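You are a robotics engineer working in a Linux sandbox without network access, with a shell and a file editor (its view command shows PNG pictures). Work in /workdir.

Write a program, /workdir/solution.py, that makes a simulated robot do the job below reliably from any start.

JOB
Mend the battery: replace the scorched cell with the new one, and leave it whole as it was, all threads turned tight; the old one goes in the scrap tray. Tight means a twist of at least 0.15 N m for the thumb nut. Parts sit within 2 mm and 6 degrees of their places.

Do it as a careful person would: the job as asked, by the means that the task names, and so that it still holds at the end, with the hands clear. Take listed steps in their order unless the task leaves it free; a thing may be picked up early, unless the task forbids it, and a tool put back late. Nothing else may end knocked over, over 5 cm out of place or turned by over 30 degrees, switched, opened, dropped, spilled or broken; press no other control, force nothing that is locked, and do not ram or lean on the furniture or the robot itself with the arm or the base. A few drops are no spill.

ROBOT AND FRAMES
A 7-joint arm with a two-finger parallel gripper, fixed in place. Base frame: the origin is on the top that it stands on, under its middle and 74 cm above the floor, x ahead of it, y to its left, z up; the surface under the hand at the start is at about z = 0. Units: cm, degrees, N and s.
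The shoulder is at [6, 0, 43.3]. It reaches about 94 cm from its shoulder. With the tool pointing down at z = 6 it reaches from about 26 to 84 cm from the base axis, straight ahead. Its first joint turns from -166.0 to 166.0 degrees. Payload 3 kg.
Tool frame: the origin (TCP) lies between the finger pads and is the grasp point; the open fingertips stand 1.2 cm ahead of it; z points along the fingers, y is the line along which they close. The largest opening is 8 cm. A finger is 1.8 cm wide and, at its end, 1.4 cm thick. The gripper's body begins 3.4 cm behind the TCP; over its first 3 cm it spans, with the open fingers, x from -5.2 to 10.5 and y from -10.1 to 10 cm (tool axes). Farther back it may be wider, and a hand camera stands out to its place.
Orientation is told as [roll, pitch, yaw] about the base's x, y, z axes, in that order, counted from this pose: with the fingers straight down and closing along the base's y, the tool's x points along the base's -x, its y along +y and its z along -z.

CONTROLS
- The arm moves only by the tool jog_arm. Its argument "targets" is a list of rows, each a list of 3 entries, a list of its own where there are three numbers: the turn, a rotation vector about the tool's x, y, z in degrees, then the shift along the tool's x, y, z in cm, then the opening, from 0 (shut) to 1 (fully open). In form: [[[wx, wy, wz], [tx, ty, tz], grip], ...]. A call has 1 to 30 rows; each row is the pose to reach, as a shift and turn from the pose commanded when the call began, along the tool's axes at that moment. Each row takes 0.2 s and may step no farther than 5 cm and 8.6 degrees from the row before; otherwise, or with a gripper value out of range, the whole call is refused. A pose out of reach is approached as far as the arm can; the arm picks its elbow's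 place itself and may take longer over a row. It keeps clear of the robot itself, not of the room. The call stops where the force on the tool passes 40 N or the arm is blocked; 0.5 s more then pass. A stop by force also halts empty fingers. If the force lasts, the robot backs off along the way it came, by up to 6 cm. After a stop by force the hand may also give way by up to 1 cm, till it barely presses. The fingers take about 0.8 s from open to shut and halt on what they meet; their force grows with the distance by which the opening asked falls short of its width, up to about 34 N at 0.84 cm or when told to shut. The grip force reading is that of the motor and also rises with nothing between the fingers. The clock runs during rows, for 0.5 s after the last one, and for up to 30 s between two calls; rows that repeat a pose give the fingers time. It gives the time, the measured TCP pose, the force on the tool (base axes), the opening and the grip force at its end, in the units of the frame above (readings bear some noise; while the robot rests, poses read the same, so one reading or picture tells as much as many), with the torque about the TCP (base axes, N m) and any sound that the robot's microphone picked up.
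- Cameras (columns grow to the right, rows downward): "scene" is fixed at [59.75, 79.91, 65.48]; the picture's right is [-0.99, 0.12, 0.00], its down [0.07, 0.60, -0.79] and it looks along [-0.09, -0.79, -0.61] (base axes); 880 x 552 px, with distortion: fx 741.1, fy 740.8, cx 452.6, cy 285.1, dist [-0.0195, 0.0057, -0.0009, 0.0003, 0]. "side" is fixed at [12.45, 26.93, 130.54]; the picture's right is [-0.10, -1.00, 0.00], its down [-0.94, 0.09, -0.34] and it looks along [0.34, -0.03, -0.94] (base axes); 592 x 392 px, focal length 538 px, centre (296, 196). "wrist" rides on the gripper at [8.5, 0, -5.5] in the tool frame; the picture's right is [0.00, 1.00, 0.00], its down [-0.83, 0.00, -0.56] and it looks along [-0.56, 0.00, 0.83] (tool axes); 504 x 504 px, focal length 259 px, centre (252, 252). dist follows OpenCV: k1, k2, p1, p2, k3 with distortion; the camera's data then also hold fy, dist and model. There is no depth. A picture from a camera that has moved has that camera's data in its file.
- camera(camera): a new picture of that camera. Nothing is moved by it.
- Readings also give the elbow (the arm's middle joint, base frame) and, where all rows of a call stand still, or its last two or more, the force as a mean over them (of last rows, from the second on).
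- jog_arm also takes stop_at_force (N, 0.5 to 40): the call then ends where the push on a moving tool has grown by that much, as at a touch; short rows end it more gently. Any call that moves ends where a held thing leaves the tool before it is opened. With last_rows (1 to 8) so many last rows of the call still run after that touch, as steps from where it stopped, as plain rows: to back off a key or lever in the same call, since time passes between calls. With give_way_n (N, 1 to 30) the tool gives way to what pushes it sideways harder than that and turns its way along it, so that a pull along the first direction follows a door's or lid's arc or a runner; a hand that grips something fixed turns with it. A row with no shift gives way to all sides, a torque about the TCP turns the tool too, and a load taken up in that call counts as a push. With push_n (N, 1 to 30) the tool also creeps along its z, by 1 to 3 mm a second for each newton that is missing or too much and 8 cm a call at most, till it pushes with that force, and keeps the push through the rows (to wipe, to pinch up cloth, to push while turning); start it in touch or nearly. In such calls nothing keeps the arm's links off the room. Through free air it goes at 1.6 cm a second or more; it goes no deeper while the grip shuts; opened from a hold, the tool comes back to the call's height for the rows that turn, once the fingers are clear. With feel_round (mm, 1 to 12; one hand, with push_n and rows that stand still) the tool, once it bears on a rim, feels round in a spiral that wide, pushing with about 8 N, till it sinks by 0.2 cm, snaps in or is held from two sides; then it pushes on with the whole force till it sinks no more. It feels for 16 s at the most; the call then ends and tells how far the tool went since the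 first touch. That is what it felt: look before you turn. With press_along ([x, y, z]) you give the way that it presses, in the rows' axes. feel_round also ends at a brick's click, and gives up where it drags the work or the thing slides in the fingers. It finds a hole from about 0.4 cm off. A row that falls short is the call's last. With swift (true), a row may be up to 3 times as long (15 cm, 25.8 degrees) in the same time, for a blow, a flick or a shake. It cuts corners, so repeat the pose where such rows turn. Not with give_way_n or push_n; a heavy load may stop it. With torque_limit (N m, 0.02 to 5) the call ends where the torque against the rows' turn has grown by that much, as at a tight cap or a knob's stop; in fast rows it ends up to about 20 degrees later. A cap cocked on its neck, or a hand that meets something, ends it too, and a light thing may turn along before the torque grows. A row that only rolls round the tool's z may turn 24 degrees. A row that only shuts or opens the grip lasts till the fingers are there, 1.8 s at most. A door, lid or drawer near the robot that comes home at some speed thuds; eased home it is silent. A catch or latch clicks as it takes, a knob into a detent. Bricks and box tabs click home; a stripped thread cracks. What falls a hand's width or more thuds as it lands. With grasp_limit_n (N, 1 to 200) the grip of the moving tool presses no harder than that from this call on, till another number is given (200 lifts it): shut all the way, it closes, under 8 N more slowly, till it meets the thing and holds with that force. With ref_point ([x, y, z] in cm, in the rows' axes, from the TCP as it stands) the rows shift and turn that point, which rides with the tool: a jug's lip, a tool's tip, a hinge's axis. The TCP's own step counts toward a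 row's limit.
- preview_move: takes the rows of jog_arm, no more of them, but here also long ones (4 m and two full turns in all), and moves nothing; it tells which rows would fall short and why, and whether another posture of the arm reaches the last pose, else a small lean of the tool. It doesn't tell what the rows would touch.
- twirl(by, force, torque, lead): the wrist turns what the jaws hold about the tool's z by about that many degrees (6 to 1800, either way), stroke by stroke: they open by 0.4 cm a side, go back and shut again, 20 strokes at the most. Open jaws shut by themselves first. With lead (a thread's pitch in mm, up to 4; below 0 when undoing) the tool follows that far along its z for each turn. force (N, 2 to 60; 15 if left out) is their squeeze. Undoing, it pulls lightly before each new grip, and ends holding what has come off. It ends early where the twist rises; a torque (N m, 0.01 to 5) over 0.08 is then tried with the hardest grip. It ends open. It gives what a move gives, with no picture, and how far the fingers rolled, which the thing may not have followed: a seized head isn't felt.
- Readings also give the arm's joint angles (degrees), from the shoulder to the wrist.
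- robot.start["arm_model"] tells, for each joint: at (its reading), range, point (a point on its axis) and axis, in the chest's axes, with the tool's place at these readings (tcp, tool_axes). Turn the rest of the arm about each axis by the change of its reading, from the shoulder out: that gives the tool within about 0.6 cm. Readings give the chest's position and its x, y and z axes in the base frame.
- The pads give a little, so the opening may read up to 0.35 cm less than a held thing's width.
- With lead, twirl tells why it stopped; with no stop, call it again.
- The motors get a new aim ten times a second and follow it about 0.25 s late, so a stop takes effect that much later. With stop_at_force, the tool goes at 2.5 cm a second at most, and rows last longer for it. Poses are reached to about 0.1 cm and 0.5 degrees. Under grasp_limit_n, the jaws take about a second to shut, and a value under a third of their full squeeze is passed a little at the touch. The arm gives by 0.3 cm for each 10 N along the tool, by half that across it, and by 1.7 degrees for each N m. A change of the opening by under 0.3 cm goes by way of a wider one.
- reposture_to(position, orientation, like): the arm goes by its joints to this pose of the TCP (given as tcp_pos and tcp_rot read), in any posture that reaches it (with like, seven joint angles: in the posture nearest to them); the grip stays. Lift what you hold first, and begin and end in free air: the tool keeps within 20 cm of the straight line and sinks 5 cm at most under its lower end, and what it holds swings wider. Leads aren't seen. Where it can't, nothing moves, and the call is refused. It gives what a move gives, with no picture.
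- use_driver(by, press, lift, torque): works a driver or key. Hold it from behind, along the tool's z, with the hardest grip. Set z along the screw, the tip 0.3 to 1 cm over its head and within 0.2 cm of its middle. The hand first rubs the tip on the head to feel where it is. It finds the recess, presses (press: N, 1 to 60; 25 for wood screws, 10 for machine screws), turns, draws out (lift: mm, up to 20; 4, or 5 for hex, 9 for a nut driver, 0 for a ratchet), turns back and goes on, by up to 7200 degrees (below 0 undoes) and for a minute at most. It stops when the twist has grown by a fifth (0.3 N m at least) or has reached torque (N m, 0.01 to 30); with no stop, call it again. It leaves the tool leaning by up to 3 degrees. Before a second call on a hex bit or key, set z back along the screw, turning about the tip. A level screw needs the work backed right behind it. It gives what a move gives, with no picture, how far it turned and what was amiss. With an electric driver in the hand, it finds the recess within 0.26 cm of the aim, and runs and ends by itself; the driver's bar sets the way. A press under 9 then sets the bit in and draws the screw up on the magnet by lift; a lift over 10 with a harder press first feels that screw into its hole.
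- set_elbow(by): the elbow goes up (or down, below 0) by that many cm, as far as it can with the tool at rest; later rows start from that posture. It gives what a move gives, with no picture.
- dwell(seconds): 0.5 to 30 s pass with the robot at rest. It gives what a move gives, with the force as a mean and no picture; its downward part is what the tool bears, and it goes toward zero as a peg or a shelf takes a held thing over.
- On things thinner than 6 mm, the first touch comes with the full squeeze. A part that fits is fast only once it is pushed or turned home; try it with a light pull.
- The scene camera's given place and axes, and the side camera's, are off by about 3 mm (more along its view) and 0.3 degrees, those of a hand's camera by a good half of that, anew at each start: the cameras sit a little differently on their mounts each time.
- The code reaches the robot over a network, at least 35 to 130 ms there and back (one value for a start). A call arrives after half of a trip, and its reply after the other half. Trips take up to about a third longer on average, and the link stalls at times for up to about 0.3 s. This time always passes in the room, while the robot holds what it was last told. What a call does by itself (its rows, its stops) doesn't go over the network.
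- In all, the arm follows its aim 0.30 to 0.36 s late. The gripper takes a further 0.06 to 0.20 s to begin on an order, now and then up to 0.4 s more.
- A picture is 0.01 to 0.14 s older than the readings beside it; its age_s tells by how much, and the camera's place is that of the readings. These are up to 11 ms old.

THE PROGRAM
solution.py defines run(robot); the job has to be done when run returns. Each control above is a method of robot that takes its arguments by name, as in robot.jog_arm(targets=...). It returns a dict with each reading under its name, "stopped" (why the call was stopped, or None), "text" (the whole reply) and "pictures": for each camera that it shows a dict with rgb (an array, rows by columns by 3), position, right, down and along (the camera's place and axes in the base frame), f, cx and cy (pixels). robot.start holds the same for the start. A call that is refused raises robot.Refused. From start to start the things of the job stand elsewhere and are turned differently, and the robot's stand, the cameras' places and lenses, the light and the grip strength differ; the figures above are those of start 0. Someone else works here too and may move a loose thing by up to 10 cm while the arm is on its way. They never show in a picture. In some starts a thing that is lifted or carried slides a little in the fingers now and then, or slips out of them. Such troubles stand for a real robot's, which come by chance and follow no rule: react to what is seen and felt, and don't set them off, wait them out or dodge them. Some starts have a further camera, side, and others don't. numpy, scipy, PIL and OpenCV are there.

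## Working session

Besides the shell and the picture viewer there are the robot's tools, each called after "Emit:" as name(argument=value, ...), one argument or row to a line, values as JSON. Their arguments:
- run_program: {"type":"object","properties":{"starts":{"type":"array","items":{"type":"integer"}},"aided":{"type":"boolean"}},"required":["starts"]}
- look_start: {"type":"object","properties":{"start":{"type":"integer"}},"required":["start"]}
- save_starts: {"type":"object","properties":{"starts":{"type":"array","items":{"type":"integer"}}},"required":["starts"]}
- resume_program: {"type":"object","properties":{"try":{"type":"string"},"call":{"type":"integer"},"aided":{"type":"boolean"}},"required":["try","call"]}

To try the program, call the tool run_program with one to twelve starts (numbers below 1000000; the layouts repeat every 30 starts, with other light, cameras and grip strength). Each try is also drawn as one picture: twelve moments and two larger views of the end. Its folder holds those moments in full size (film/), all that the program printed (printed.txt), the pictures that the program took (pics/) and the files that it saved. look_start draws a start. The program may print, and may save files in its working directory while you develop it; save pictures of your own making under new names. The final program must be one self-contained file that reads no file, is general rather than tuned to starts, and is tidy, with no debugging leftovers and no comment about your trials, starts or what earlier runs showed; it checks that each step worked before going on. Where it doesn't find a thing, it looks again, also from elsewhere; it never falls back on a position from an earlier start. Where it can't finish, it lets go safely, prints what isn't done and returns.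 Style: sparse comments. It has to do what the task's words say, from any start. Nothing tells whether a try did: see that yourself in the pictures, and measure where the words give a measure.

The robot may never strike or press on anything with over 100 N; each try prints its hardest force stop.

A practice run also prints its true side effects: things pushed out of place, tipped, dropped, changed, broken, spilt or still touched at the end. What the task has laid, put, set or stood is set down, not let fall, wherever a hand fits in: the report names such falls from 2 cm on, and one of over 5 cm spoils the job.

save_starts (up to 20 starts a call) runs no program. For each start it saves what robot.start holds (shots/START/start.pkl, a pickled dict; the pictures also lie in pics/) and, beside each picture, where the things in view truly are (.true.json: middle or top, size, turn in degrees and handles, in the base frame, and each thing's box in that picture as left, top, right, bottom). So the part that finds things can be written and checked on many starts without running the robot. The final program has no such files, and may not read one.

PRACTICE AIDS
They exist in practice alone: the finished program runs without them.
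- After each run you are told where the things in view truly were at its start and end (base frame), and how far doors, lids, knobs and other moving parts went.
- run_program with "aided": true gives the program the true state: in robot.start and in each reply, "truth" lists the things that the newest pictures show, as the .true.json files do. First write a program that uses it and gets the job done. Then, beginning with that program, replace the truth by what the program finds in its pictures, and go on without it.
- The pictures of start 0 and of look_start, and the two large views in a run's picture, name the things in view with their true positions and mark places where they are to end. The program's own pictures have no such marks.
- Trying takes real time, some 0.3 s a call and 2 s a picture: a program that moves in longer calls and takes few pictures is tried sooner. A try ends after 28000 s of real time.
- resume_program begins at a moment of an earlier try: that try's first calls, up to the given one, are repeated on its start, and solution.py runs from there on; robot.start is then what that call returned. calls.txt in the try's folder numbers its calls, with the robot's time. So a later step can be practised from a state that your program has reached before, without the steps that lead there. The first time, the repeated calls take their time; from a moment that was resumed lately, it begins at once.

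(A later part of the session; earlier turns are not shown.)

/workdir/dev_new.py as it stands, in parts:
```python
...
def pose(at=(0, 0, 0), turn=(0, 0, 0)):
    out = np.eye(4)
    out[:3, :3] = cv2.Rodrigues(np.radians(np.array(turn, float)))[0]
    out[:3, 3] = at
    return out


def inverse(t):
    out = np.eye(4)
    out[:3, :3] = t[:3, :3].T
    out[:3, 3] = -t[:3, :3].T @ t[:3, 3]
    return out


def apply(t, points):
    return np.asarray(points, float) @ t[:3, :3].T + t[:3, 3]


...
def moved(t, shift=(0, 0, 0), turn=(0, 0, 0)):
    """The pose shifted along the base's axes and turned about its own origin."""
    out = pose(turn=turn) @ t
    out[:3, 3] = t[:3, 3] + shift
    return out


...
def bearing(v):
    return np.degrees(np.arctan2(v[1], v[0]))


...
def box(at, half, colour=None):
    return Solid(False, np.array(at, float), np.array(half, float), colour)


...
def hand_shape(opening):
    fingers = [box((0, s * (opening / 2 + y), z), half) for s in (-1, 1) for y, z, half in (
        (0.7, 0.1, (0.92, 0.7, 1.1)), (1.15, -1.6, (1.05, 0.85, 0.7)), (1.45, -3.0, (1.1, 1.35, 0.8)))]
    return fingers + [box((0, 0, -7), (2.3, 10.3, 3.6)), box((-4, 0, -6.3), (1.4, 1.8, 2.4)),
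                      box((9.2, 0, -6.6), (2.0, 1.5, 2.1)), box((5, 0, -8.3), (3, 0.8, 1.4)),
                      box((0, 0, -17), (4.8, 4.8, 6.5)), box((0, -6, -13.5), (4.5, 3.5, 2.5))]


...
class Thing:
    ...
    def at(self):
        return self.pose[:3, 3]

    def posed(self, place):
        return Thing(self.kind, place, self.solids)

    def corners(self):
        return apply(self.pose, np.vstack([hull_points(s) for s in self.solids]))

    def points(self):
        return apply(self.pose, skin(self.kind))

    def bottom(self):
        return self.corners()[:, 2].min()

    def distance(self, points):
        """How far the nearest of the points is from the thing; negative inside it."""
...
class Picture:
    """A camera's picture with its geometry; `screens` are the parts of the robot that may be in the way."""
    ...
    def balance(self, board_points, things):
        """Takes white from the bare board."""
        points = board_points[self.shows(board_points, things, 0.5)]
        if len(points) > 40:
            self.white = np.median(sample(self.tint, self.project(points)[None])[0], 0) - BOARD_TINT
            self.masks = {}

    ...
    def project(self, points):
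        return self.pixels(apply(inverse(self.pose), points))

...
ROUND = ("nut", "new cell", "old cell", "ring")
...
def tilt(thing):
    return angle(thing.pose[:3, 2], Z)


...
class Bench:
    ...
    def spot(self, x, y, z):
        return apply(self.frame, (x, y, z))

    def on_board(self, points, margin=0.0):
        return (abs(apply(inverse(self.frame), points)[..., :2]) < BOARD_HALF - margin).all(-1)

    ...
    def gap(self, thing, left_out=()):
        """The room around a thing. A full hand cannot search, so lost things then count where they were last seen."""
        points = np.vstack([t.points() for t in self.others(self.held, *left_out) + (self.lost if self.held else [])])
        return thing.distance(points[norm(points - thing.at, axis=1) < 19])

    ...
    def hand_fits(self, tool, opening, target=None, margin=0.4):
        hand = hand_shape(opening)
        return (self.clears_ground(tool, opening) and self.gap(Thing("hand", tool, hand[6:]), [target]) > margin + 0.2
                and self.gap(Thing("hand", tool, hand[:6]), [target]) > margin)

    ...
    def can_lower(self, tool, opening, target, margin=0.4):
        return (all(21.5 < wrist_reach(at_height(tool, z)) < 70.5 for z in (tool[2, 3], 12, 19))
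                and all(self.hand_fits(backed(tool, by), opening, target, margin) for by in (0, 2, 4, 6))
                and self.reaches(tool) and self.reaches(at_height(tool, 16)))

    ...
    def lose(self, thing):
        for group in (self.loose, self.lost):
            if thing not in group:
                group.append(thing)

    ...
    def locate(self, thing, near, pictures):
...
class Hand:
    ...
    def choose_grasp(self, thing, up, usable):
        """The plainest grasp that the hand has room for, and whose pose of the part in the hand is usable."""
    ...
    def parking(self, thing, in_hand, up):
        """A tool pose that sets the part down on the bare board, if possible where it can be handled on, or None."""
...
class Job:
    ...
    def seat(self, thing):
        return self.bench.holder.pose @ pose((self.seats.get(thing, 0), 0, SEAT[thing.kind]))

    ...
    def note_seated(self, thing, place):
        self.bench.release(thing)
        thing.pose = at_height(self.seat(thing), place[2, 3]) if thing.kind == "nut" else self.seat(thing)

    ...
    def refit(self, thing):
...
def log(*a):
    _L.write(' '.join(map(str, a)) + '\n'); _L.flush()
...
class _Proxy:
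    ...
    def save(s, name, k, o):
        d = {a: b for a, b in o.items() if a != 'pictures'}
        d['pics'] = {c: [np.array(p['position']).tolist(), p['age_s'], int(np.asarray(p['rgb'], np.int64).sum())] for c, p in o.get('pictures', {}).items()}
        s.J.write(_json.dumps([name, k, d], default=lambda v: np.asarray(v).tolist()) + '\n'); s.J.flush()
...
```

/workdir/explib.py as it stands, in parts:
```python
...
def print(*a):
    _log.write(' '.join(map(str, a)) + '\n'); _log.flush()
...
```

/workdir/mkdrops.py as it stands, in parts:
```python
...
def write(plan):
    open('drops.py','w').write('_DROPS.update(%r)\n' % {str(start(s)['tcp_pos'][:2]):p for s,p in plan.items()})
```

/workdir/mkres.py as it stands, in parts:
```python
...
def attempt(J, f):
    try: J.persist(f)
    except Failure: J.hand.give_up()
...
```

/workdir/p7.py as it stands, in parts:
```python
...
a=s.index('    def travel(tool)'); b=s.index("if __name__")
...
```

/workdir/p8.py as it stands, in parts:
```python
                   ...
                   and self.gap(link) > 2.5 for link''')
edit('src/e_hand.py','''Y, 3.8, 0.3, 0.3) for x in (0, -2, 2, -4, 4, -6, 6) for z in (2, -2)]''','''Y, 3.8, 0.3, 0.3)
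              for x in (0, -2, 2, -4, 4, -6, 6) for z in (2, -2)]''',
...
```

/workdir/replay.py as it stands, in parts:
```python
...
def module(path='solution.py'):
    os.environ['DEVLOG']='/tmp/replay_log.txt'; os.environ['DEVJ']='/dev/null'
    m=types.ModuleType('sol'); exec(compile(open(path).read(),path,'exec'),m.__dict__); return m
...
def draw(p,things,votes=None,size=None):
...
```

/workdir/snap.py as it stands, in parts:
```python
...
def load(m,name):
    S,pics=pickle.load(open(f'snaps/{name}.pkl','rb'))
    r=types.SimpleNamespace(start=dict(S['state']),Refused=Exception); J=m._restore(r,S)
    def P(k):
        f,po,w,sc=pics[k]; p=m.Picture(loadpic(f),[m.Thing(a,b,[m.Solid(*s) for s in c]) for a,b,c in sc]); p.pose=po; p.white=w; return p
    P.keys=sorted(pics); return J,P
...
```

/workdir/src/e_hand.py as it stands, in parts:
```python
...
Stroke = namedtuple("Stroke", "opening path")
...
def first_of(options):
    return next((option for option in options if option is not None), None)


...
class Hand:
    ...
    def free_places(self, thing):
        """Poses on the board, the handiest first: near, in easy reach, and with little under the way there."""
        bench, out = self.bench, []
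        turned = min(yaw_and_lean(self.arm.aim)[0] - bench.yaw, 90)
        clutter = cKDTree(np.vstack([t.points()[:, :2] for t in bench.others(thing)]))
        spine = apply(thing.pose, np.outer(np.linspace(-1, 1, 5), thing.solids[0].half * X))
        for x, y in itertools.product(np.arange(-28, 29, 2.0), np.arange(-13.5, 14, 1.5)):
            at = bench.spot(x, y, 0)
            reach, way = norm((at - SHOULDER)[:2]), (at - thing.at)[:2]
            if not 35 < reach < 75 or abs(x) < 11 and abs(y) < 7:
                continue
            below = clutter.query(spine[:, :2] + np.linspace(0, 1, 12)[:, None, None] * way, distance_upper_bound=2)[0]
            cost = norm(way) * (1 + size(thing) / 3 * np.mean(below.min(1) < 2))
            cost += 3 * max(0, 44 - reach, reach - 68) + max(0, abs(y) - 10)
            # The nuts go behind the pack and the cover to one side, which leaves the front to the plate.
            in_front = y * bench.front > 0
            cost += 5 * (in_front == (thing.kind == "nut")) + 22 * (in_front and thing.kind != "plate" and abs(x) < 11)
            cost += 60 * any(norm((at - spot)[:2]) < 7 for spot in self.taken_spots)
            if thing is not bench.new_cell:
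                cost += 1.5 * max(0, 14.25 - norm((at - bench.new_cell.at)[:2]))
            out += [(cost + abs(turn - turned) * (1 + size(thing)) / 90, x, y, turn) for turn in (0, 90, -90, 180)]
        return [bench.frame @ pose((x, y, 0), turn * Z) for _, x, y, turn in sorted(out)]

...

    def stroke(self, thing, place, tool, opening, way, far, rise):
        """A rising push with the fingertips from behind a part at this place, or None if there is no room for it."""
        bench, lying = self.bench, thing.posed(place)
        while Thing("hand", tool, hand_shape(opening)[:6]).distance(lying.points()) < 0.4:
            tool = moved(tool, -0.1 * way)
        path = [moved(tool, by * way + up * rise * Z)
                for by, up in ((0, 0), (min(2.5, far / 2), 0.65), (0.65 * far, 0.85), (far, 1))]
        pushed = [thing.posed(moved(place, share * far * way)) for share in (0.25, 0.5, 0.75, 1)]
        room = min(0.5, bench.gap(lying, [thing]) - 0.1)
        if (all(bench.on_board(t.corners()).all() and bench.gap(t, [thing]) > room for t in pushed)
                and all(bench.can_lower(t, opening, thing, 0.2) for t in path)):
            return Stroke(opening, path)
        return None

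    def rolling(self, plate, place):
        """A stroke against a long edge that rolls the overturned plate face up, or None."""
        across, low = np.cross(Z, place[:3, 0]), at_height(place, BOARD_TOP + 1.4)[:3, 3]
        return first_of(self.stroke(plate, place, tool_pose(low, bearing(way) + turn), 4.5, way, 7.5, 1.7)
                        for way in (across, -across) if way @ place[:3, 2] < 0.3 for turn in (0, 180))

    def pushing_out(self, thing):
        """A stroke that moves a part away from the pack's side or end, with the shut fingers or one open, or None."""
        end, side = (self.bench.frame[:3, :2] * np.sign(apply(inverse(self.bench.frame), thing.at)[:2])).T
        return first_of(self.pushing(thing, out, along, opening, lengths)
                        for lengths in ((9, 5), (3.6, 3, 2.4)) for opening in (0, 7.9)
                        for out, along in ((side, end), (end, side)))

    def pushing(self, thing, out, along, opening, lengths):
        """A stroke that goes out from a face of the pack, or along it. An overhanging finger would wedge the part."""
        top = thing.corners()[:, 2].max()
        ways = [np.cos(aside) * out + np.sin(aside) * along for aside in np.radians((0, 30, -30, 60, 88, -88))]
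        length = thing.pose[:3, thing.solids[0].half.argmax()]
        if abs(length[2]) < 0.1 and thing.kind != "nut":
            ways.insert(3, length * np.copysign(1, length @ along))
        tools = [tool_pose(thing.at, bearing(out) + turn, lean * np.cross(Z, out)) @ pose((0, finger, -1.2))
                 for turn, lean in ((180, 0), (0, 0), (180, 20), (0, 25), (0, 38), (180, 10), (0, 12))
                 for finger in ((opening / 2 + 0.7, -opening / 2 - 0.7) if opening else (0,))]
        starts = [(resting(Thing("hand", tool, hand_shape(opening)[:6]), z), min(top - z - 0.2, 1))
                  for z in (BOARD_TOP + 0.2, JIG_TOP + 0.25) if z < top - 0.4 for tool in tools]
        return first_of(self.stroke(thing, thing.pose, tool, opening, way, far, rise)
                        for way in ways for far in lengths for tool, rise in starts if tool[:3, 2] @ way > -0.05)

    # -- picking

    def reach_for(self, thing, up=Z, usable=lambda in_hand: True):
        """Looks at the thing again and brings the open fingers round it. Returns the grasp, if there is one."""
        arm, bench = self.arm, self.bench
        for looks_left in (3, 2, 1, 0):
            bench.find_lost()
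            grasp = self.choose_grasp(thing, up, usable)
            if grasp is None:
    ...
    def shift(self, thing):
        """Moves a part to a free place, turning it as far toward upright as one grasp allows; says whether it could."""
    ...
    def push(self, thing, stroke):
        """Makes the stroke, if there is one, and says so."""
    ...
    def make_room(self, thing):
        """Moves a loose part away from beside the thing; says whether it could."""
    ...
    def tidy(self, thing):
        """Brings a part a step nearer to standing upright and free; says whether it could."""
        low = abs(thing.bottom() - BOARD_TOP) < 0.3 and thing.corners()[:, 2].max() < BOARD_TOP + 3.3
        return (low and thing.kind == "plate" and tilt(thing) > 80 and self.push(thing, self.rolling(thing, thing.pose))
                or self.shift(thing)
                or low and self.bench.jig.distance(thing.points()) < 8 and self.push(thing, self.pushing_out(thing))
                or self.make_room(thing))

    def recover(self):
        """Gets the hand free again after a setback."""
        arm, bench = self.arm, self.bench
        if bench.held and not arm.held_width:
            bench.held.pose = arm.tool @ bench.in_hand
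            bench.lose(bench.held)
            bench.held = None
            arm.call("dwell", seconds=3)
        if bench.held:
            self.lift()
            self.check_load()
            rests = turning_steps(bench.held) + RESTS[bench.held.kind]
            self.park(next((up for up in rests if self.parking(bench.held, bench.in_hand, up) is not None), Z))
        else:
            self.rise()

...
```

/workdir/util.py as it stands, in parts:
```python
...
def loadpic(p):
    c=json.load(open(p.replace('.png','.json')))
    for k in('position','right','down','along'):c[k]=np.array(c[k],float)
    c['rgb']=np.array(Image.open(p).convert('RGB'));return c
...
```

```bash
cd /workdir && python3 - <<'EOF'
p='src/e_hand.py'; s=open(p).read()
i=s.index("    def stroke(self"); j=s.index("    def rolling(self")
new='''    def stroke(self, thing, place, tool, opening, way, lengths, rise):
        """A rising push with the fingertips from behind a part at this place, or None if there is no room for it."""
        bench, lying = self.bench, thing.posed(place)
        while (apart := Thing("hand", tool, hand_shape(opening)[:6]).distance(lying.points())) < 0.4:
            tool = moved(tool, -max(0.1, 0.4 - apart) * way)
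        for far in lengths if bench.hand_fits(tool, opening, thing, 0.2) else ():
            path = [moved(tool, by * way + up * rise * Z)
                    for by, up in ((0, 0), (min(2.5, far / 2), 0.65), (0.65 * far, 0.85), (far, 1))]
            pushed = [thing.posed(moved(place, share * far * way)) for share in (0.25, 0.5, 0.75, 1)]
            room = min(0.5, bench.gap(lying, [thing]) - 0.1)
            if (all(bench.on_board(t.corners()).all() and bench.gap(t, [thing]) > room for t in pushed)
                    and all(bench.can_lower(t, opening, thing, 0.2) for t in path[::-1])):
                return Stroke(opening, path)
        return None

'''
s=s[:i]+new+s[j:]
s=s.replace("4.5, way, 7.5, 1.7)","4.5, way, (7.5,), 1.7)").replace("(3.6, 3, 2.4))","(4.4, 4, 3.6, 3.2, 2.8, 2.4))")
old=s[s.index("        return first_of(self.stroke(thing, thing.pose, tool, opening, way, far, rise)"):s.index("    # -- picking")]
s=s.replace(old,'''        return first_of(self.stroke(thing, thing.pose, tool, opening, way, lengths, rise)
                        for way in ways for tool, rise in starts if tool[:3, 2] @ way > -0.05)

''')
old=s[s.index("        return (low and thing.kind == \"plate\""):s.index("    def recover(self")]
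s=s.replace(old,'''        by_pack = self.bench.jig.distance(thing.points()) < 8
        return (low and thing.kind == "plate" and tilt(thing) > 80 and self.push(thing, self.rolling(thing, thing.pose))
                or self.shift(thing)
                or low and by_pack and self.push(thing, self.pushing_out(thing))
                or self.make_room(thing)
                or low and not by_pack and self.push(thing, self.pushing_out(thing)))

''')
open(p,'w').write(s)
EOF
bash mk.sh && cp solution.py dev_new.py && cp final_048.py solution.py
export OMP_NUM_THREADS=1; CASES=49,79,171,164,169,182,187,210,221 timeout 300 python3 plan2.py dev_new.py nut 240 1 2>&1 | head -1| cut -c1-110; cat /tmp/plan_dev_new.py_nut.txt; MODE=fall timeout 420 python3 plan2.py dev_new.py nut 60 2 2>&1 | tail -20 | cut -c1-150
```

```text
dev_new.py nut {'ok': 7, 'LOOP': 0, 'STUCK': 2} steps [0 4 3] slowest 27
79 p61242 [-12.5 -13.6] up [0. 0. 1.] STUCK [] 4s
49 p54095 [10.   0.4] up [-0.  0.  1.] ok ['push7.9:5.0'] 12s
171 p61242 [ 4.2 -4.8] up [-0. -0.  1.] STUCK [] 13s
169 p59200 [11.2  1.7] up [-0. -0.  1.] ok ['push7.9:9.0'] 9s
164 p54095 [-11.5   1. ] up [ 0. -0.  1.] ok ['push7.9:3.6'] 18s
182 p72237 [-10.8   1.4] up [-0.  0.  1.] ok ['push7.9:4.0', '0'] 24s
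187 p54095 [-9.8 -1.3] up [ 0. -0.  1.] ok ['push7.9:4.0', 'push7.9:9.0'] 27s
221 p65079 [-10.8  -2.1] up [-0.  0.  1.] ok ['push7.9:5.0'] 13s
210 p54095 [-10.1   0.6] up [ 0. -0.  1.] ok ['push7.9:3.2', 'push7.9:5.0'] 25s
dev_new.py nut {'ok': 60, 'LOOP': 0, 'STUCK': 0} steps [ 5 23 22  4  2  1  3] slowest 25
   14 p65079 [-10.  -5.] up [ 0.7 -0.   0.8] ok ['push0:9.0', 'push0:9.0', 'push0:9.0', 'push0:9.0', 'push0:9.0'] 17s
   44 p72237 [-11.2  -2.7] up [0.5 0.9 0. ] ok ['push0:5.0', 'push7.9:5.0', 'push0:5.0', 'push7.9:5.0', 'push7.9:4.4', '0'] 15s
   46 p50011 [-12.  -12.2] up [-0.9 -0.3  0. ] ok ['push0:5.0', 'push0:9.0', 'push0:5.0', '0'] 4s
   47 p51032 [-8.5 -9.6] up [0.7 0.8 0. ] ok ['push0:5.0', 'push0:5.0', 'push0:9.0', 'push0:9.0', '90', '0'] 6s
   49 p54095 [-9.5 -4.2] up [-1.   0.2  0. ] ok ['push0:4.4', 'push0:5.0', 'push0:5.0', '0'] 7s
   54 p59200 [10.5  1. ] up [ 1.  -0.2  0. ] ok ['push7.9:5.0', 'push0:5.0', 'push7.9:5.0', 'push0:9.0', 'push0:9.0', '0'] 8s
```

```bash
cd /workdir && sed -n 135,400p src/d_bench.py
```

```text
                   and self.gap(link) > 2.5 for link in self.arm.links(joints)[:4])

    def can_lower(self, tool, opening, target, margin=0.4):
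        return (all(21.5 < wrist_reach(at_height(tool, z)) < 70.5 for z in (tool[2, 3], 12, 19))
                and all(self.hand_fits(backed(tool, by), opening, target, margin) for by in (0, 2, 4, 6))
                and self.reaches(tool) and self.reaches(at_height(tool, 16)))

    def travel(self, tool):
        """Goes up as far as needed, across, and down to the pose."""
        arm = self.arm
        arm.untwist()
        level = max(arm.aim[2, 3], tool[2, 3])
        if self.frame is not None:
            far, turn = span_between(arm.aim, tool)
            way = blend(arm.aim, tool, np.linspace(0, 1, int(far / 1.5 + turn / 8) + 2))
            while level < 30 and not all(self.passes(at_height(t, level)) for t in way):
                level += 1
        for target in (at_height(arm.aim, level), at_height(tool, level), tool):
            far, turn = span_between(arm.aim, target)
            if far > 0.02 or turn > 0.1:
                arm.move(target)
                arm.raise_elbow()

    def passes(self, tool):
        if self.held:
            load = self.held.posed(tool @ self.in_hand)
            if load.bottom() < BOARD_TOP + 0.6 or self.gap(load) < 1.0:
                return False
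        return self.hand_fits(tool, self.arm.opening, margin=1.2)

    # -- the first look

    def sight_pack(self, pictures):
        """The pose of a beige box with a gold nut on either end, standing on the grey board."""
        nuts, covers = Evidence("nut", pictures, []), Evidence("cover", pictures, [])
        blobs = [blob for blob in nuts.blobs(SEAT["nut"] + 0.3, 1.8) if blob[0] < 9]
        best, found = 0.72, None
        for (_, a, picture, _), (_, b, other, _) in itertools.combinations(blobs, 2):
            if picture is not other or abs(norm(a - b) - 2 * STUD_X) > 0.9:
                continue
            middle = (a + b) / 2 * (1, 1, 0)
            along = (a - b) * np.sign(np.cos(np.radians(bearing(a - b) - middle_yaw(middle))))
            frame = pose(middle, bearing(along) * Z)
            around = apply(frame, BOARD_POINTS)
            around = around[picture.shows(around, [], 0)]
            if len(around) > 100:
                tint = sample(picture.tint, picture.project(around)[None])[0, :, :2]
                plain = np.mean(norm(tint - np.median(tint, 0), axis=1) < 0.05)
                merit = min(plain + 0.1, covers.share(frame @ pose(SEAT["cover"] * Z)))
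                if merit > best:
                    best, found = merit, frame
        return found

    def find_pack(self):
        arm = self.arm
        arm.jaws(FULL_OPENING)
        arm.move(at_height(arm.aim, max(OVER_ALL, arm.aim[2, 3])))
        for heading in (None, 20, -25, 65, -70, 110):
            if heading is not None:
                self.travel(tool_pose(apply(pose(SHOULDER, heading * Z), (42, 0, -3)), heading))
            rough = self.sight_pack(self.look_on() + [self.look()])
            for x, turn in () if rough is None else ((-5, 0), (3, 0), (0, 60), (-12, 0)):
                picture = self.look_from(apply(rough, (x, 0, OVER_ALL)), bearing(rough[:3, 0]) + turn)
                frame = self.sight_pack([picture])
                if frame is not None:
                    return frame
        raise Failure("the battery was not found")

    def lay_out(self, frame):
        self.frame, self.yaw = frame, bearing(frame[:3, 0])
        self.jig, self.holder = Thing("jig", frame), Thing("holder", frame)
        self.cover = Thing("cover", frame @ pose(SEAT["cover"] * Z))
        self.nuts = [Thing("nut", frame @ pose((x, 0, SEAT["nut"]))) for x in (-STUD_X, STUD_X)]
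        self.things = [self.jig, self.holder, self.cover] + self.nuts
        # The leaflet leans back from the board's long edge and faces the scene camera.
        self.front = np.sign(apply(inverse(frame), self.arm.robot.start["pictures"]["scene"]["position"])[1])
        self.leaflet = Thing("leaflet", frame @ pose(-17.8 * self.front * Y, 26 * self.front * X),
                             [box((0, -3 * self.front, 16), (28, 3, 16))])
        return self.things

    def survey(self):
        """Finds everything, and the cameras' errors on their mounts, from views all round the pack."""
        self.forget()
        first_views = self.look_on()
        rough = self.find_pack()
        self.lay_out(rough)
        views = [self.look()]
        for x, y, z, turn in ((0, 0, 16, 0), (0, -3, 15, -90), (0, 0, 27, -90), (0, 0, 27, 90), (0, 3, 15, 90),
                              (0, 0, 16, 155), (8, 0, 14.5, 0), (13, 0, 24, 0)):
            views.append(self.look_from(self.spot(x, y, z), self.yaw + turn))

        def build(x):
            return self.lay_out(rough @ pose((x[0], x[1], 0), x[2] * Z)), pose(x[3:6], x[6:])

        x, quality = fit_edges(views, build, [1, 1, 3] + [0.25] * 6, spans=(14, 9, 5, 2.5, 2))
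        if quality < 0.55:
            raise Setback("the battery does not look as it should")
        _, self.errors["wrist"] = build(x)
        for view in views:
            view.pose = view.given @ self.errors["wrist"]
        self.travel(tool_pose(within_reach(self.spot(-12, 8 * self.front, 28)), self.yaw))
        views.append(self.look())
        for camera, first, view in zip(self.fixed_cameras, first_views, self.look_on()):
            first.balance(apply(self.frame, BOARD_POINTS), self.things)
            x, _ = fit_edges([first, view], lambda x: (self.things, pose(turn=x)), [0.5] * 3, spans=(10, 6, 3, 2))
            self.errors[camera] = pose(turn=x)
            view.pose = view.given @ self.errors[camera]
            views.append(view)
        self.tray, self.new_cell = Thing("tray", self.frame), Thing("new cell", self.frame)
        for thing in (self.tray, self.new_cell):
            self.things.append(thing)
            self.lose(thing)
        self.recheck(views)
        for _ in range(4):
            ring = Thing("ring", self.frame)
            if not self.spot_upright(ring, self.evidence(ring, views)):
                break
            self.things.append(ring)
        self.find_lost()

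    # -- keeping track

    def spot_upright(self, thing, evidence, to_beat=0.0):
        """Moves the thing to where the pictures show it standing on the board, if they do."""
        height = BOARD_TOP + (thing.solids[0].half[2] if thing.kind != "tray" else 1.3)
        tried, found = [], False
        for _, at, _, _ in evidence.blobs(height, LEAST_PATCH[thing.kind]):
            if len(tried) == 4 or not self.on_board(at, -2) or any(norm(at - t) < 1.5 for t in tried):
                continue
            tried.append(at)
            seeds = [resting(thing.posed(pose(at, (bearing(thing.pose[:3, 0]) + turn) * Z)))
                     for turn in ((0,) if thing.kind in ROUND else range(-80, 90, 20))]
            score, place = evidence.climb(max(seeds, key=evidence.score), ON_LEVEL[:2 if thing.kind in ROUND else 3])
            if score > to_beat + LEAST_PATCH[thing.kind] and evidence.share(place) > 0.65:
                to_beat, thing.pose, found = score, place, True
        return found

    def recheck(self, pictures):
        """Follows loose things that are no longer where they were; says whether any were."""
        changed = False
        for thing in self.loose:
            if thing is self.held:
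                continue
            evidence = self.evidence(thing, pictures)
            pro, contra = (0, 0) if thing in self.lost else evidence.count(thing.pose).sum(0)
            if thing is self.tray and pro > contra:
                score, place = evidence.climb(thing.pose, ON_LEVEL)
                if score > 1.04 * (pro - 0.8 * contra) + 8:
                    thing.pose, changed = place, True
                    pro, contra = evidence.count(place).sum(0)
            if pro > 3 * contra + LEAST_PATCH[thing.kind]:
                continue
            if thing in (self.tray, self.new_cell) and thing.pose[2, 2] > 0.99 and self.spot_upright(
                    thing, evidence, max(0, pro - 0.8 * contra)):
                self.lost = [t for t in self.lost if t is not thing]
                changed = True
            elif contra > 1.5 * pro + 2 * LEAST_PATCH[thing.kind]:
                self.lost.append(thing)
                changed = True
        return changed

    def glimpse_lost(self, pictures):
        """Notes roughly where lost things show; says whether that is anywhere new."""
        evidence = {thing: self.evidence(thing, pictures) for thing in self.lost}
        return any([self.spot_upright(thing, e, max(0, e.score(thing.pose))) for thing, e in evidence.items()])

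    def lose(self, thing):
        for group in (self.loose, self.lost):
            if thing not in group:
                group.append(thing)

    def release(self, thing):
        """Stops keeping track of a thing."""
        self.loose, self.lost = ([t for t in group if t is not thing] for group in (self.loose, self.lost))

    def find_lost(self):
        for thing in sorted(self.lost, key=headroom, reverse=True):
            self.search(thing)

    def search(self, thing):
        """Looks for a thing that has fallen or been moved: where it last was, then all over the table."""
        self.arm.jaws(FULL_OPENING)
        sweep = [self.spot(x, y * self.front, 0) for x, y in ((-18, 0), (0, 0), (18, 0), (18, 20), (-8, 20), (-34, 0))]
        least = LEAST_PATCH[thing.kind]
        for turn in (0, 50):
            tried = []
            for at in [thing.at * (1, 1, 0)] + sweep:
                pictures = self.look_at(at, 28, self.yaw + 2 * turn) + self.look_on()
                places = [near for area, near, _, _ in self.evidence(thing, pictures).blobs(3.0, least)
                          if area < 20 * least and self.in_range(near)]
                places.sort(key=lambda near: norm(near - at) + 25 * (not self.on_board(near, -2)))
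                for near in itertools.islice((p for p in places if all(norm(p - t) > 4 for t in tried)), 2):
                    tried.append(near)
                    if self.examine(thing, near, pictures, turn):
                        self.lost.remove(thing)
                        return
        raise Failure(f"the {thing.kind} was not found")

    def examine(self, thing, near, overview, turn):
        """Takes close pictures from several sides and works out from them how the thing lies."""
        at = self.evidence(thing, overview).centre(near)
        height = max(headroom(thing), 20 if at is None or not self.on_board(at, -4) else at[2] + 7)
        at, pictures = near if at is None else at, []
        for side in (-75, 15, 105):
            pictures += self.look_at(at, height, self.yaw + side + turn)
        return self.locate(thing, at, pictures + [p for p in overview if p.eye[2] > 50][:1])

    def locate(self, thing, near, pictures):
        evidence, others = self.evidence(thing, pictures), self.others(thing)
        at = evidence.centre(near)
        if at is None:
            return False
        fits, level = [(0, 0, thing.pose)], self.ground(at)
        if thing is not self.tray and self.tray not in self.lost and self.in_tray(at):
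            level = TRAY_FLOOR
        for up, (spread, moves) in itertools.product(RESTS[thing.kind], ((FLAT, ON_LEVEL), (FREE, ANY_WAY))):
            yaws = [0] if thing.kind in ROUND and abs(up[2]) == 1 else range(-90, 90, 10)
            seeds = [pose(at, yaw * Z) @ with_up(up) for yaw in yaws]
            seed = max((resting(thing.posed(s), level) if spread is FLAT else s for s in seeds), key=evidence.score)
            heading = (seed @ inverse(with_up(up)))[:3, :3]
            _, place = evidence.climb(seed, [(heading @ shift, heading @ turn) for shift, turn in moves])
            place, quality = refine(thing.posed(place), pictures, others, spread)
            lying = thing.posed(place)
            propped = self.gap(lying, [thing]) < 0.5 or np.ptp(self.ground(lying.corners())) > 0
            sunk = min(t.distance(lying.points()) for t in others if t is not self.cover) < -0.4
            if (spread is FLAT or propped) and (thing is self.cover or not sunk):
                fits.append((evidence.score(place), quality + 0.08 * (spread is FLAT) + 0.02 * up[2], place))
        most = max(LEAST_PATCH[thing.kind], *(score for score, _, _ in fits))
        score, quality, place = max(fits, key=lambda fit: fit[0] / most + fit[1])
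        if score < 3 * LEAST_PATCH[thing.kind] or evidence.share(place) < 0.65 or quality < least_quality(thing):
            return False
        if thing.kind not in ROUND and place[:3, 0] @ thing.pose[:3, 0] < 0:
            place = place @ pose(turn=180 * Z)
        thing.pose = place
        if thing.kind == "new cell":
            self.find_plus_end(thing, pictures)
        return True

    def find_plus_end(self, cell, pictures):
        """Makes the cell's own z point to the end that must be on top in the pack."""
        if 45 < tilt(cell) < 135:
            pictures = [picture for end in (-1, 1) for picture in self.look_at(
                apply(cell.pose, 7 * end * Z), cell.at[2] + 5, bearing(-end * cell.pose[:3, 2]))]
        if self.polarity * (white_ring(cell, pictures, -1) - white_ring(cell, pictures, 1)) > 0:
            cell.pose = cell.pose @ pose(turn=180 * X)
```

```bash
cd /workdir && grep -n twirl runs/049_start81031/calls.txt | sed -n 7,8p; grep -n twirl runs/049_start90220/calls.txt | sed -n 7,11p; export OMP_NUM_THREADS=1; A=$(grep twirl runs/049_start81031/calls.txt | sed -n 7p | cut -d' ' -f1); B=$(grep twirl runs/049_start90220/calls.txt | sed -n 10p | cut -d' ' -f1); (python3 snap.py 049_start81031:$((A-28)):gutter & python3 snap.py 049_start90220:$((B-28)):end; wait)
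cat > t21.py <<'EOF'
from snap import *
from collections import Counter
m=module('dev_new.py'); J,P=load(m,'gutter'); b,h,a=J.bench,J.hand,J.arm
print([(t.kind,t.at.round(1).tolist()) for t in b.loose],b.held)
t=b.nuts[0]; ref=P(P.keys[-1]); pics=[]
for n in (440,443,445):
    d=loadpic(glob.glob(f'runs/048_start81031/pics/{n}_wrist.png')[0]); p=m.Picture(d,[]); p.pose=p.given@b.errors['wrist']; p.balance(m.apply(b.frame,m.BOARD_POINTS),b.things); pics.append(p)
b.lose(t); print(b.locate(t,b.spot(-9,-17,1.5),pics)); L=m.inverse(b.frame)@t.pose; print(L.round(2),t.bottom(),t.corners()[:,2].max(),b.leaflet.distance(t.points()))
np.save('/tmp/gut.npy',t.pose)
ims=[]
for p in pics:
    u=p.project(t.at[None])[0].astype(int); 
    for im in (np.clip(p.rgb,0,255).astype(np.uint8),draw(p,[t,b.leaflet,m.Thing('x',b.frame,[m.box((0,0,0.7),(33,16.5,0.7))])])):
        ims.append(cv2.resize(im[max(0,u[1]-50):u[1]+50,u[0]-50:u[0]+50],(400,400),interpolation=cv2.INTER_CUBIC))
cv2.imwrite('view/m.png',np.vstack([np.hstack(ims[::2]),np.hstack(ims[1::2])])[...,::-1])
EOF
python3 t21.py
```

```text
388:388 907.2 s twirl
410:410 1004.9 s twirl
399:399 964.5 s twirl
416:416 1054.8 s twirl
417:417 1124.0 s twirl
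458:458 1213.6 s twirl
475:475 1303.9 s twirl
[('tray', [37.3, -4.5, 2.7]), ('nut', [49.2, -2.5, 2.1]), ('nut', [61.9, 18.7, 2.1])] None
True
[[  0.72   0.29   0.63 -10.31]
 [ -0.22   0.96  -0.19 -17.65]
 [ -0.66   0.     0.75   0.94]
 [  0.     0.     0.     1.  ]] 1.1227414047687567e-05 2.22602694594503 -0.6213197531271248
```

View /workdir/view/m.png

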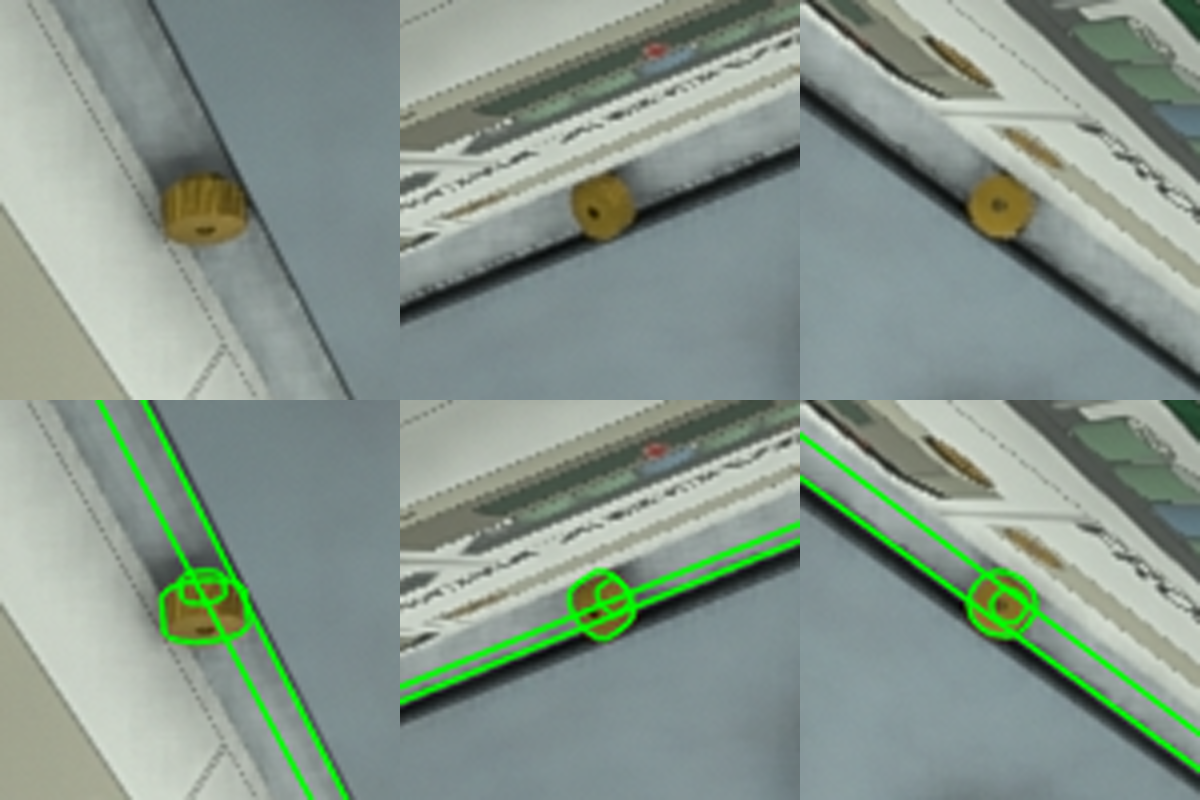

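```bash
cd /workdir && cat > t22.py <<'EOF'
from snap import *
m=module(sys.argv[1])
for p in sorted(glob.glob('snaps/p*.pkl')):
    n=os.path.basename(p)[:-4]; J,_=load(m,n); b,h,a=J.bench,J.hand,J.arm; b.lost=[]
    f=lambda t:'(%3d,%3d%s)'%(*np.round(m.apply(m.inverse(b.frame),t.at)[:2]),'' if t.kind in m.ROUND else ',%4d'%((round(m.bearing(t.pose[:3,0])-b.yaw)+90)%360-90))
    parts=b.nuts+[b.cover,J.plate]; was=' '.join(map(f,parts))
    J.old_cell.pose=J.seat(J.old_cell)
    for t in parts+[J.old_cell]: J.note_seated(t,J.seat(t))
    for t in parts:
        g=h.choose_grasp(t,m.Z,lambda ih:True); b.held,b.in_hand,a.aim=t,m.inverse(g.tool)@t.pose,g.tool
        tool=h.parking(t,b.in_hand,m.Z); t.pose=tool@b.in_hand; b.held=None; b.loose.append(t)
    print(n[1:],'tray',f(b.tray),'cell',f(b.new_cell),'|',was if len(sys.argv)>2 else '','|',' '.join(map(f,parts)))
EOF
OMP_NUM_THREADS=1 python3 t22.py dev_new.py 1
```

```text
50011 tray (-22, -5,   0) cell ( 14,  9) | (-12,-12) ( 12, -6) (  0, -8,   0) (  2, 14,   0) | ( -6, -9) ( 12, -6) (  2, 13,   0) ( 24,  4,   0)
51032 tray (-22, -5,   0) cell ( 19,  2) | (-12, -6) ( 10, -9) ( 12, 13,   0) ( -6, 14,   0) | (-12, -6) (  6, -9) ( 12, 13,   0) ( -6, 13,   0)
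52053 tray ( -9,  9,  -8) cell ( 15,  7) | (-12, -6) (  6, -9) ( 12, 13,   0) ( 12, -6,  89) | (-12, -6) (  6, -9) ( 12, 14,   0) ( 12, -6,  90)
54095 tray (-22, -5,   0) cell ( 26,  0) | (-12, -6) ( 12, -6) ( 12, 10,   0) ( -8, 13,  -1) | (-12, -6) ( 12, -6) ( 12, 11,   0) ( -8, 14,   0)
55116 tray (-14, -4, -88) cell (  8,  6) | (-12,  8) ( 12, -6) (-12, 14,   0) ( 14, 13,   0) | ( -2, -9) (  6, -9) (-12, 10,   0) ( 14, 13,   0)
56137 tray (-22, -5,   0) cell ( 18,  6) | (-12, -6) ( 10, -9) (-12,  9,   0) (  8, 13,   0) | (-12, -6) (  4, -9) (-12, 10,   0) ( 10, 14,   0)
57158 tray (-22, -5,   1) cell (-12, -3) | (-12,  8) ( 12,  6) (  0, 14,   0) ( 12, -6,  90) | (  0, -9) (  8, -9) ( 12, 10,   0) ( -8, 13,   0)
58179 tray (-22, -5,   0) cell ( 24, -2) | (-12, -6) ( 12,  6) (-12, 11,   0) ( 10, 12,   0) | (-12, -6) (  6, -9) (-12, 10,   0) ( 12, 10,   0)
59200 tray ( -6,-10,  15) cell ( 22, -5) | (-16,  0) ( 12,  8) (-12, 10,   0) ( 10, 13,   0) | (-16,  0) (  6, -9) (-12, 11,   0) ( 10, 12,   0)
60221 tray (-22, -5,   0) cell ( 16,  0) | (-12, -6) ( 10, -9) (-12, 11,   0) ( 10, 14,   0) | (-12, -6) (  4, -9) (-12, 11,   0) ( 10, 14,   0)
61242 tray ( -4,-10,  11) cell ( 16,  3) | (-16, -4) ( 12, -6) (-12, 10,   0) ( 10, 13,   0) | (-16, -4) (  8, -9) (-12, 10,   0) ( 10, 13,   0)
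62010 tray (-22, -5,   0) cell ( 11,  1) | (-12, -6) ( 12, 11) (-12,  7,   0) (  0, 13,   0) | (-12, -6) (  0, -9) ( 12, 14,   0) ( -6, 14,   0)
63034 tray (-16,  1, -11) cell ( -4,  4) | (-12, -9) ( 12, -6) ( 12,  9,   0) (-10, 12,   0) | ( -8, -9) ( 12, -6) ( 12,  9,   0) (-10, 12,   0)
64057 tray (-22, -5,   0) cell ( 18,  6) | (-12,  6) ( 10, -9) ( 12, 13,   0) ( -6, 14,   0) | ( -6, -9) (  4, -9) (-12, 10,   0) ( 10, 13,   0)
65079 tray (-22, -5,   1) cell ( 25, -2) | (-12, -6) ( 12,  6) (-12, 10,   0) ( 10, 12,   0) | (-12, -6) (  6, -9) (-12, 10,   0) ( 12, 11,   0)
66103 tray (-22, -5,   1) cell ( -7,-10) | ( 12, -9) ( 12,  6) (  0, 13,   0) ( 22, 13,   0) | (  8, -9) ( 12, -6) ( 12, 10,   0) ( -6, 14,   0)
67126 tray (-22, -5,   0) cell ( 22,  5) | (-12, -6) ( 10, -9) (-12,  9,   0) ( 10, 12,   0) | (-12, -6) (  4, -9) (-12, 11,   0) ( 10, 12,   0)
68148 tray (-22, -5,   0) cell ( 18,  8) | (-12, -6) (  6, -9) (-12, 11,   0) ( 10, 13,   0) | (-12, -6) (  6, -9) (-12, 10,   0) ( 10, 13,   0)
69171 tray (-22, -5,   1) cell ( 22, -8) | (-12, -6) ( 12,  8) (-12,  8,   0) (  0, 14,   0) | (-12, -6) (  6, -9) ( 12, 11,   0) ( -8, 14,   0)
70194 tray (-22, -5,   0) cell ( 14,  1) | (-12,-12) (  4, -9) ( 12, 14,   0) ( -6, 13,   0) | ( -6, -9) (  4, -9) ( 12, 13,   0) ( -6, 13,   0)
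71215 tray (-22, -5,   0) cell (  4,-11) | (-12, -6) ( 12,  6) (  0, 14,   0) (-12,  7,   0) | (-12, -6) ( 12,  6) (  0, 13,   0) (-12,  7,   0)
72237 tray (-22, -5,   1) cell ( 16, -4) | (-12, -6) ( 12,  9) (-12, 11,   0) ( 22,  6,   0) | (-12, -6) (  2, -9) ( 12, 11,   0) ( -8, 14,   0)
73259 tray ( -3,-10,  -8) cell ( 18, -7) | (-14, -6) ( 12,  6) (-12,  8,   0) (  6, 13,   0) | (-12, -6) ( 12,  6) (-12,  8,   0) (  6, 14,   0)
```

```bash
cd /workdir && python3 - <<'EOF'
p='src/e_hand.py'; s=open(p).read()
old="""            cost += 60 * any("""
s=s.replace(old,"""            # What rolls off the board's back edge lies out of reach, at the leaflet's foot.
            cost += 4 * max(0, -y * bench.front - 8) * (thing.kind in ROUND)
"""+old)
open(p,'w').write(s)
EOF
bash mk.sh && cp solution.py dev_new.py; OMP_NUM_THREADS=1 python3 t22.py dev_new.py | cut -d'|' -f3 | paste - - ; python3 mkres.py end <<'EOF'
log([(t.kind,t.at.round(1).tolist()) for t in b.loose]); b.lose(b.nuts[1])
attempt(J, lambda: J.refit(b.nuts[1]))
EOF
```

```text
 ( -6, -9) ( 12, -6) (  2, 13,   0) ( 24,  4,   0)	 (-12, -6) (  6, -9) ( 12, 13,   0) ( -6, 13,   0)
 (-12, -6) (  6, -9) ( 12, 14,   0) ( 12, -6,  90)	 (-12, -6) ( 12, -6) ( 12, 11,   0) ( -8, 14,   0)
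 (-12,  9) (  4, -9) ( 12, 13,   0) ( 12, -6, -90)	 (-12, -6) (  4, -9) (-12, 10,   0) ( 10, 14,   0)
 (  0, -9) ( 12,  6) (-12, 10,   0) ( 10, 12,   0)	 (-12, -6) (  6, -9) (-12, 10,   0) ( 12, 10,   0)
 (-16,  0) (  6, -9) (-12, 11,   0) ( 10, 12,   0)	 (-12, -6) (  4, -9) (-12, 11,   0) ( 10, 14,   0)
 (-16, -4) (  8, -9) (-12, 10,   0) ( 10, 13,   0)	 (-12, -6) (  0, -9) ( 12, 14,   0) ( -6, 14,   0)
 ( -8, -9) ( 12, -6) ( 12,  9,   0) (-10, 12,   0)	 (-12,  6) (  4, -9) ( 12, 14,   0) ( -6, 13,   0)
 (-12, -6) (  6, -9) (-12, 10,   0) ( 12, 11,   0)	 ( 12, -8) ( 12,  6) (  0, 13,   0) ( 22, 13,   0)
 (-12, -6) (  4, -9) (-12, 11,   0) ( 10, 12,   0)	 (-12, -6) ( 12, -6) (-12, 10,   0) ( 10, 13,   0)
 (-12, -6) ( 12,  6) (-12,  7,   0) (  6, 14,   0)	 ( -6, -9) (  4, -9) ( 12, 13,   0) ( -6, 13,   0)
 (-12, -6) ( 12,  6) (  0, 13,   0) (-12,  7,   0)	 (-12, -6) (  2, -9) ( 12, 11,   0) ( -8, 14,   0)
 (-12, -6) ( 12,  6) (-12,  8,   0) (  6, 14,   0)	
```

Emit:
resume_program(
  try="048_start90220",
  call=451,
)

```text
start 90220: the program ran to its end; ended at 1482 s after 129 calls; force stops 0; side effects: none; picture: runs/050_start90220/film.png
truly, at the start (base frame, cm): new cell middle [78.2, 36.9, 4.7], turned -106.0 degrees; pack cover middle [59.7, 25.1, 7.0], turned -135.0 degrees; thumb nut middle [64.1, 29.5, 11.0], turned -135.0 degrees; thumb nut middle [55.4, 20.7, 11.0], turned -135.0 degrees; pack scrap top [62.3, 13.7, 1.8], turned 60.0 degrees; scrap tray middle [62.3, 13.7, 2.7], turned 60.0 degrees; leaflet middle [79.1, 3.9, 13.3], turned -136.0 degrees; cell holder middle [59.7, 25.1, 6.3], turned -135.0 degrees
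truly, at the end (base frame, cm): pack cover middle [59.7, 25.2, 7.0], turned -134.0 degrees; thumb nut middle [64.1, 29.5, 11.4], turned -151.0 degrees; scorched cell middle [61.8, 11.5, 2.7], turned 0.0 degrees; pack scrap top [62.3, 13.7, 1.8], turned 60.0 degrees; cell holder middle [59.7, 25.1, 6.3], turned -135.0 degrees; grey work board middle [59.7, 25.1, 1.4], turned -135.0 degrees; scrap tray middle [62.3, 13.7, 2.7], turned 60.0 degrees; leaflet middle [79.1, 3.9, 13.3], turned -136.0 degrees
```

```bash
cd /workdir && cp final_048.py solution.py; cat ev.sh; grep -v "jog_arm\|camera" runs/050_start90220/log.txt | cut -c1-150 | head -50
```

```text
for f in "$@"; do echo "== $f"; grep -n -E '!!|SLID|CHANGED|FOUND|NOTSEATED|repos|heard|out of reach.*joint' $f/log.txt | grep -v '^4[0-9]:.*CHANGED' | sed -e 's/ cpu.*//' -e 's/  */ /g' | cut -c1-${W:-170}; done
[('tray', [62.3, 13.5, 2.7]), ('nut', [62.9, 38.9, 2.1])]
1 _test/refit/find_lost/find_lost/search/jaws jog_a t 1195.7 [66.04, 31.48, 27.93] [0.0, 0.0, 44.9] op 8.0 Fz 0.4 j [-11, 7, 52] 
2 _test/refit/find_lost/find_lost/search/look_at/travel/move jog_a t 1197.3 [66.01, 31.49, 28.03] [0.0, 0.0, 44.9] op 8.0 Fz -0.2 j [-11, 7, 52] 
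3 _test/refit/find_lost/find_lost/search/look_at/travel/move jog_a t 1199.4 [54.77, 30.81, 28.13] [0.0, 0.0, 44.9] op 8.0 Fz 0.6 j [-10, 4, 43] 
4 _test/refit/find_lost/find_lost/search/look_at/look wrist
5 _test/refit/find_lost/find_lost/search/look_on/look scene
6 _test/refit/find_lost/find_lost/search/look_on/look side
7 _test/refit/find_lost/find_lost/search/examine/look_at/travel/move jog_a t 1203.6 [64.36, 34.25, 28.12] [-0.2, 0.1, -29.9] op 8.0 Fz 0.9 j [-21, 14,
8 _test/refit/find_lost/find_lost/search/examine/look_at/travel/move jog_a t 1205.8 [64.33, 34.14, 13.54] [-0.2, 0.1, -29.9] op 8.0 Fz 0.4 j [-18, 20,
9 _test/refit/find_lost/find_lost/search/examine/look_at/look wrist
10 _test/refit/find_lost/find_lost/search/examine/look_at/travel/move jog_a t 1207.6 [64.35, 34.22, 14.57] [-0.2, 0.1, -29.9] op 8.0 Fz -0.1 j [-18, 2
11 _test/refit/find_lost/find_lost/search/examine/look_at/travel/move jog_a t 1211.4 [66.01, 34.38, 14.61] [-0.2, 0.0, 60.2] op 8.0 Fz -0.1 j [0, 0, 4
12 _test/refit/find_lost/find_lost/search/examine/look_at/travel/move jog_a t 1213.2 [66.04, 34.39, 9.62] [-0.2, 0.0, 60.2] op 8.0 Fz 0.7 j [0, 0, 38]
13 _test/refit/find_lost/find_lost/search/examine/look_at/look wrist
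14 _test/refit/find_lost/find_lost/search/examine/look_at/travel/move jog_a t 1215.3 [66.02, 34.33, 14.59] [-0.2, 0.0, 60.2] op 8.0 Fz -0.6 j [-1, 1, 
15 _test/refit/find_lost/find_lost/search/examine/look_at/travel/move jog_a t 1219.7 [66.85, 33.43, 14.54] [0.2, 0.2, 175.0] op 8.0 Fz 0.2 j [21, -24,
16 _test/refit/find_lost/find_lost/search/examine/look_at/travel/move jog_a t 1221.3 [66.88, 33.43, 13.63] [0.2, 0.2, 175.0] op 8.0 Fz 0.2 j [21, -24,
17 _test/refit/find_lost/find_lost/search/examine/look_at/look wrist
   . refine nut [65.93 32.87  2.11] yaw -25.0 up [-0. -0.  1.] d [0.08 0.06 0.  ] q 0.96
   . refine nut [65.95 32.91  2.14] yaw 25.4 up [-0.03 -0.07  1.  ] d [-0.01 -0.   -0.16] q 0.95
   . refine nut [65.65 32.86  2.11] yaw -175.0 up [ 0.  0. -1.] d [-0.11  0.16  0.  ] q 0.46
   . refine nut [65.95 33.07  2.53] yaw -136.5 up [-0.1  -0.79 -0.6 ] d [-0.    0.06 -0.07] q 0.60
   . refine nut [66.   33.04  2.54] yaw 43.4 up [-0.72 -0.69  0.  ] d [ 0.04  0.03 -0.  ] q 0.46
   . refine nut [66.05 32.97  2.48] yaw -54.3 up [-0.94 -0.34  0.04] d [-0.11  0.05 -0.02] q 0.52
   . refine nut [65.81 33.03  2.55] yaw 137.4 up [ 0.73 -0.68 -0.  ] d [0.08 0.04 0.  ] q 0.54
   . refine nut [65.84 33.07  2.58] yaw 0.9 up [ 0.66 -0.71  0.23] d [0.07 0.13 0.08] q 0.52
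   . refine nut [65.97 32.94  2.34] yaw 70.6 up [-0.22 -0.62  0.75] d [ 0.01 -0.07 -0.  ] q 0.54
   . refine nut [65.95 32.86  2.13] yaw 11.4 up [-0.04  0.01  1.  ] d [ 0.    0.05 -0.07] q 0.96
   . refine nut [65.93 32.95  2.34] yaw -98.6 up [-0.1  -0.65  0.75] d [-0.02 -0.06 -0.  ] q 0.58
   . refine nut [65.94 32.91  2.14] yaw -76.3 up [-0.01 -0.07  1.  ] d [ 0.07  0.02 -0.16] q 0.93
   # search FOUND nut [65.93 32.87  2.11] yaw -25.0 up [-0. -0.  1.] cpu 4.7
18 _test/refit/find_studs/look_from/travel/move jog_a t 1227.0 [66.94, 33.42, 14.58] [0.1, 0.2, 174.9] op 8.0 Fz 0.8 j [21, -24, 44] 
19 _test/refit/find_studs/look_from/travel/move jog_a t 1232.0 [61.97, 27.45, 14.58] [-0.3, 0.0, 19.1] op 8.0 Fz -0.3 j [-9, 10, 33] 
20 _test/refit/find_studs/look_from/travel/move jog_a t 1234.8 [59.89, 25.14, 14.63] [0.1, -0.1, -45.1] op 8.0 Fz -0.4 j [-21, 24, 32] 
21 _test/refit/find_studs/look_from/look wrist
22 _test/refit/find_studs/look_from/travel/move jog_a t 1238.8 [59.84, 25.11, 14.59] [-0.2, 0.0, 45.1] op 8.0 Fz 0.7 j [-4, 4, 29] 
23 _test/refit/find_studs/look_from/look wrist
24 _test/refit/find_studs/look_from/travel/move jog_a t 1241.0 [66.18, 31.5, 14.52] [-0.2, 0.1, 45.1] op 8.0 Fz 0.2 j [-4, 4, 40] 
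25 _test/refit/find_studs/look_from/look wrist
   . refine holder [59.72 25.11  0.  ] yaw 45.2 up [-0. -0.  1.] d [-0.05 -0.02  0.  ] q 0.78
26 _test/refit/tidy/push/travel/move jog_a t 1259.4 [62.42, 36.73, 14.61] [9.9, -12.6, -173.0] op 8.0 Fz -0.6 j [21, -23, 67] 
27 _test/refit/tidy/push/travel/move jog_a t 1261.5 [61.3, 38.02, 14.59] [0.2, -20.1, -135.1] op 8.0 Fz 0.9 j [27, -28, 75] 
28 _test/refit/tidy/push/jaws jog_a t 1262.6 [61.3, 38.02, 14.6] [0.3, -20.1, -135.1] op 8.0 Fz -0.1 j [27, -28, 75] 
29 _test/refit/tidy/push/move jog_a t 1264.5 [61.28, 38.05, 6.16] [0.3, -20.1, -135.1] op 8.0 Fz -0.4 j [25, -30, 71] 
30 _test/refit/tidy/push/creep jog_a t 1267.6 [61.29, 38.04, 3.1] [0.3, -20.1, -135.1] op 8.0 Fz 0.6 j [24, -30, 70] 
31 _test/refit/tidy/push/creep jog_a t 1269.8 [62.67, 36.78, 3.75] [0.3, -20.1, -135.1] op 7.99 Fz 1.5 j [24, -30, 71] 
32 _test/refit/tidy/push/creep jog_a t 1271.0 [62.98, 36.47, 3.97] [0.3, -20.1, -135.1] op 7.99 Fz 0.7 j [24, -30, 71] 
33 _test/refit/tidy/push/creep jog_a t 1272.8 [63.95, 35.62, 4.13] [0.3, -20.1, -135.1] op 7.99 Fz 1.3 j [24, -30, 72] 
34 _test/refit/tidy/push/rise/creep jog_a t 1274.8 [63.98, 35.51, 6.63] [0.2, -20.1, -135.1] op 7.99 Fz 0.2 j [24, -30, 72] 
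35 _test/refit/tidy/push/rise/move jog_a t 1276.6 [63.96, 35.54, 14.53] [0.2, -20.1, -135.1] op 7.99 Fz -0.8 j [26, -28, 76] 
```

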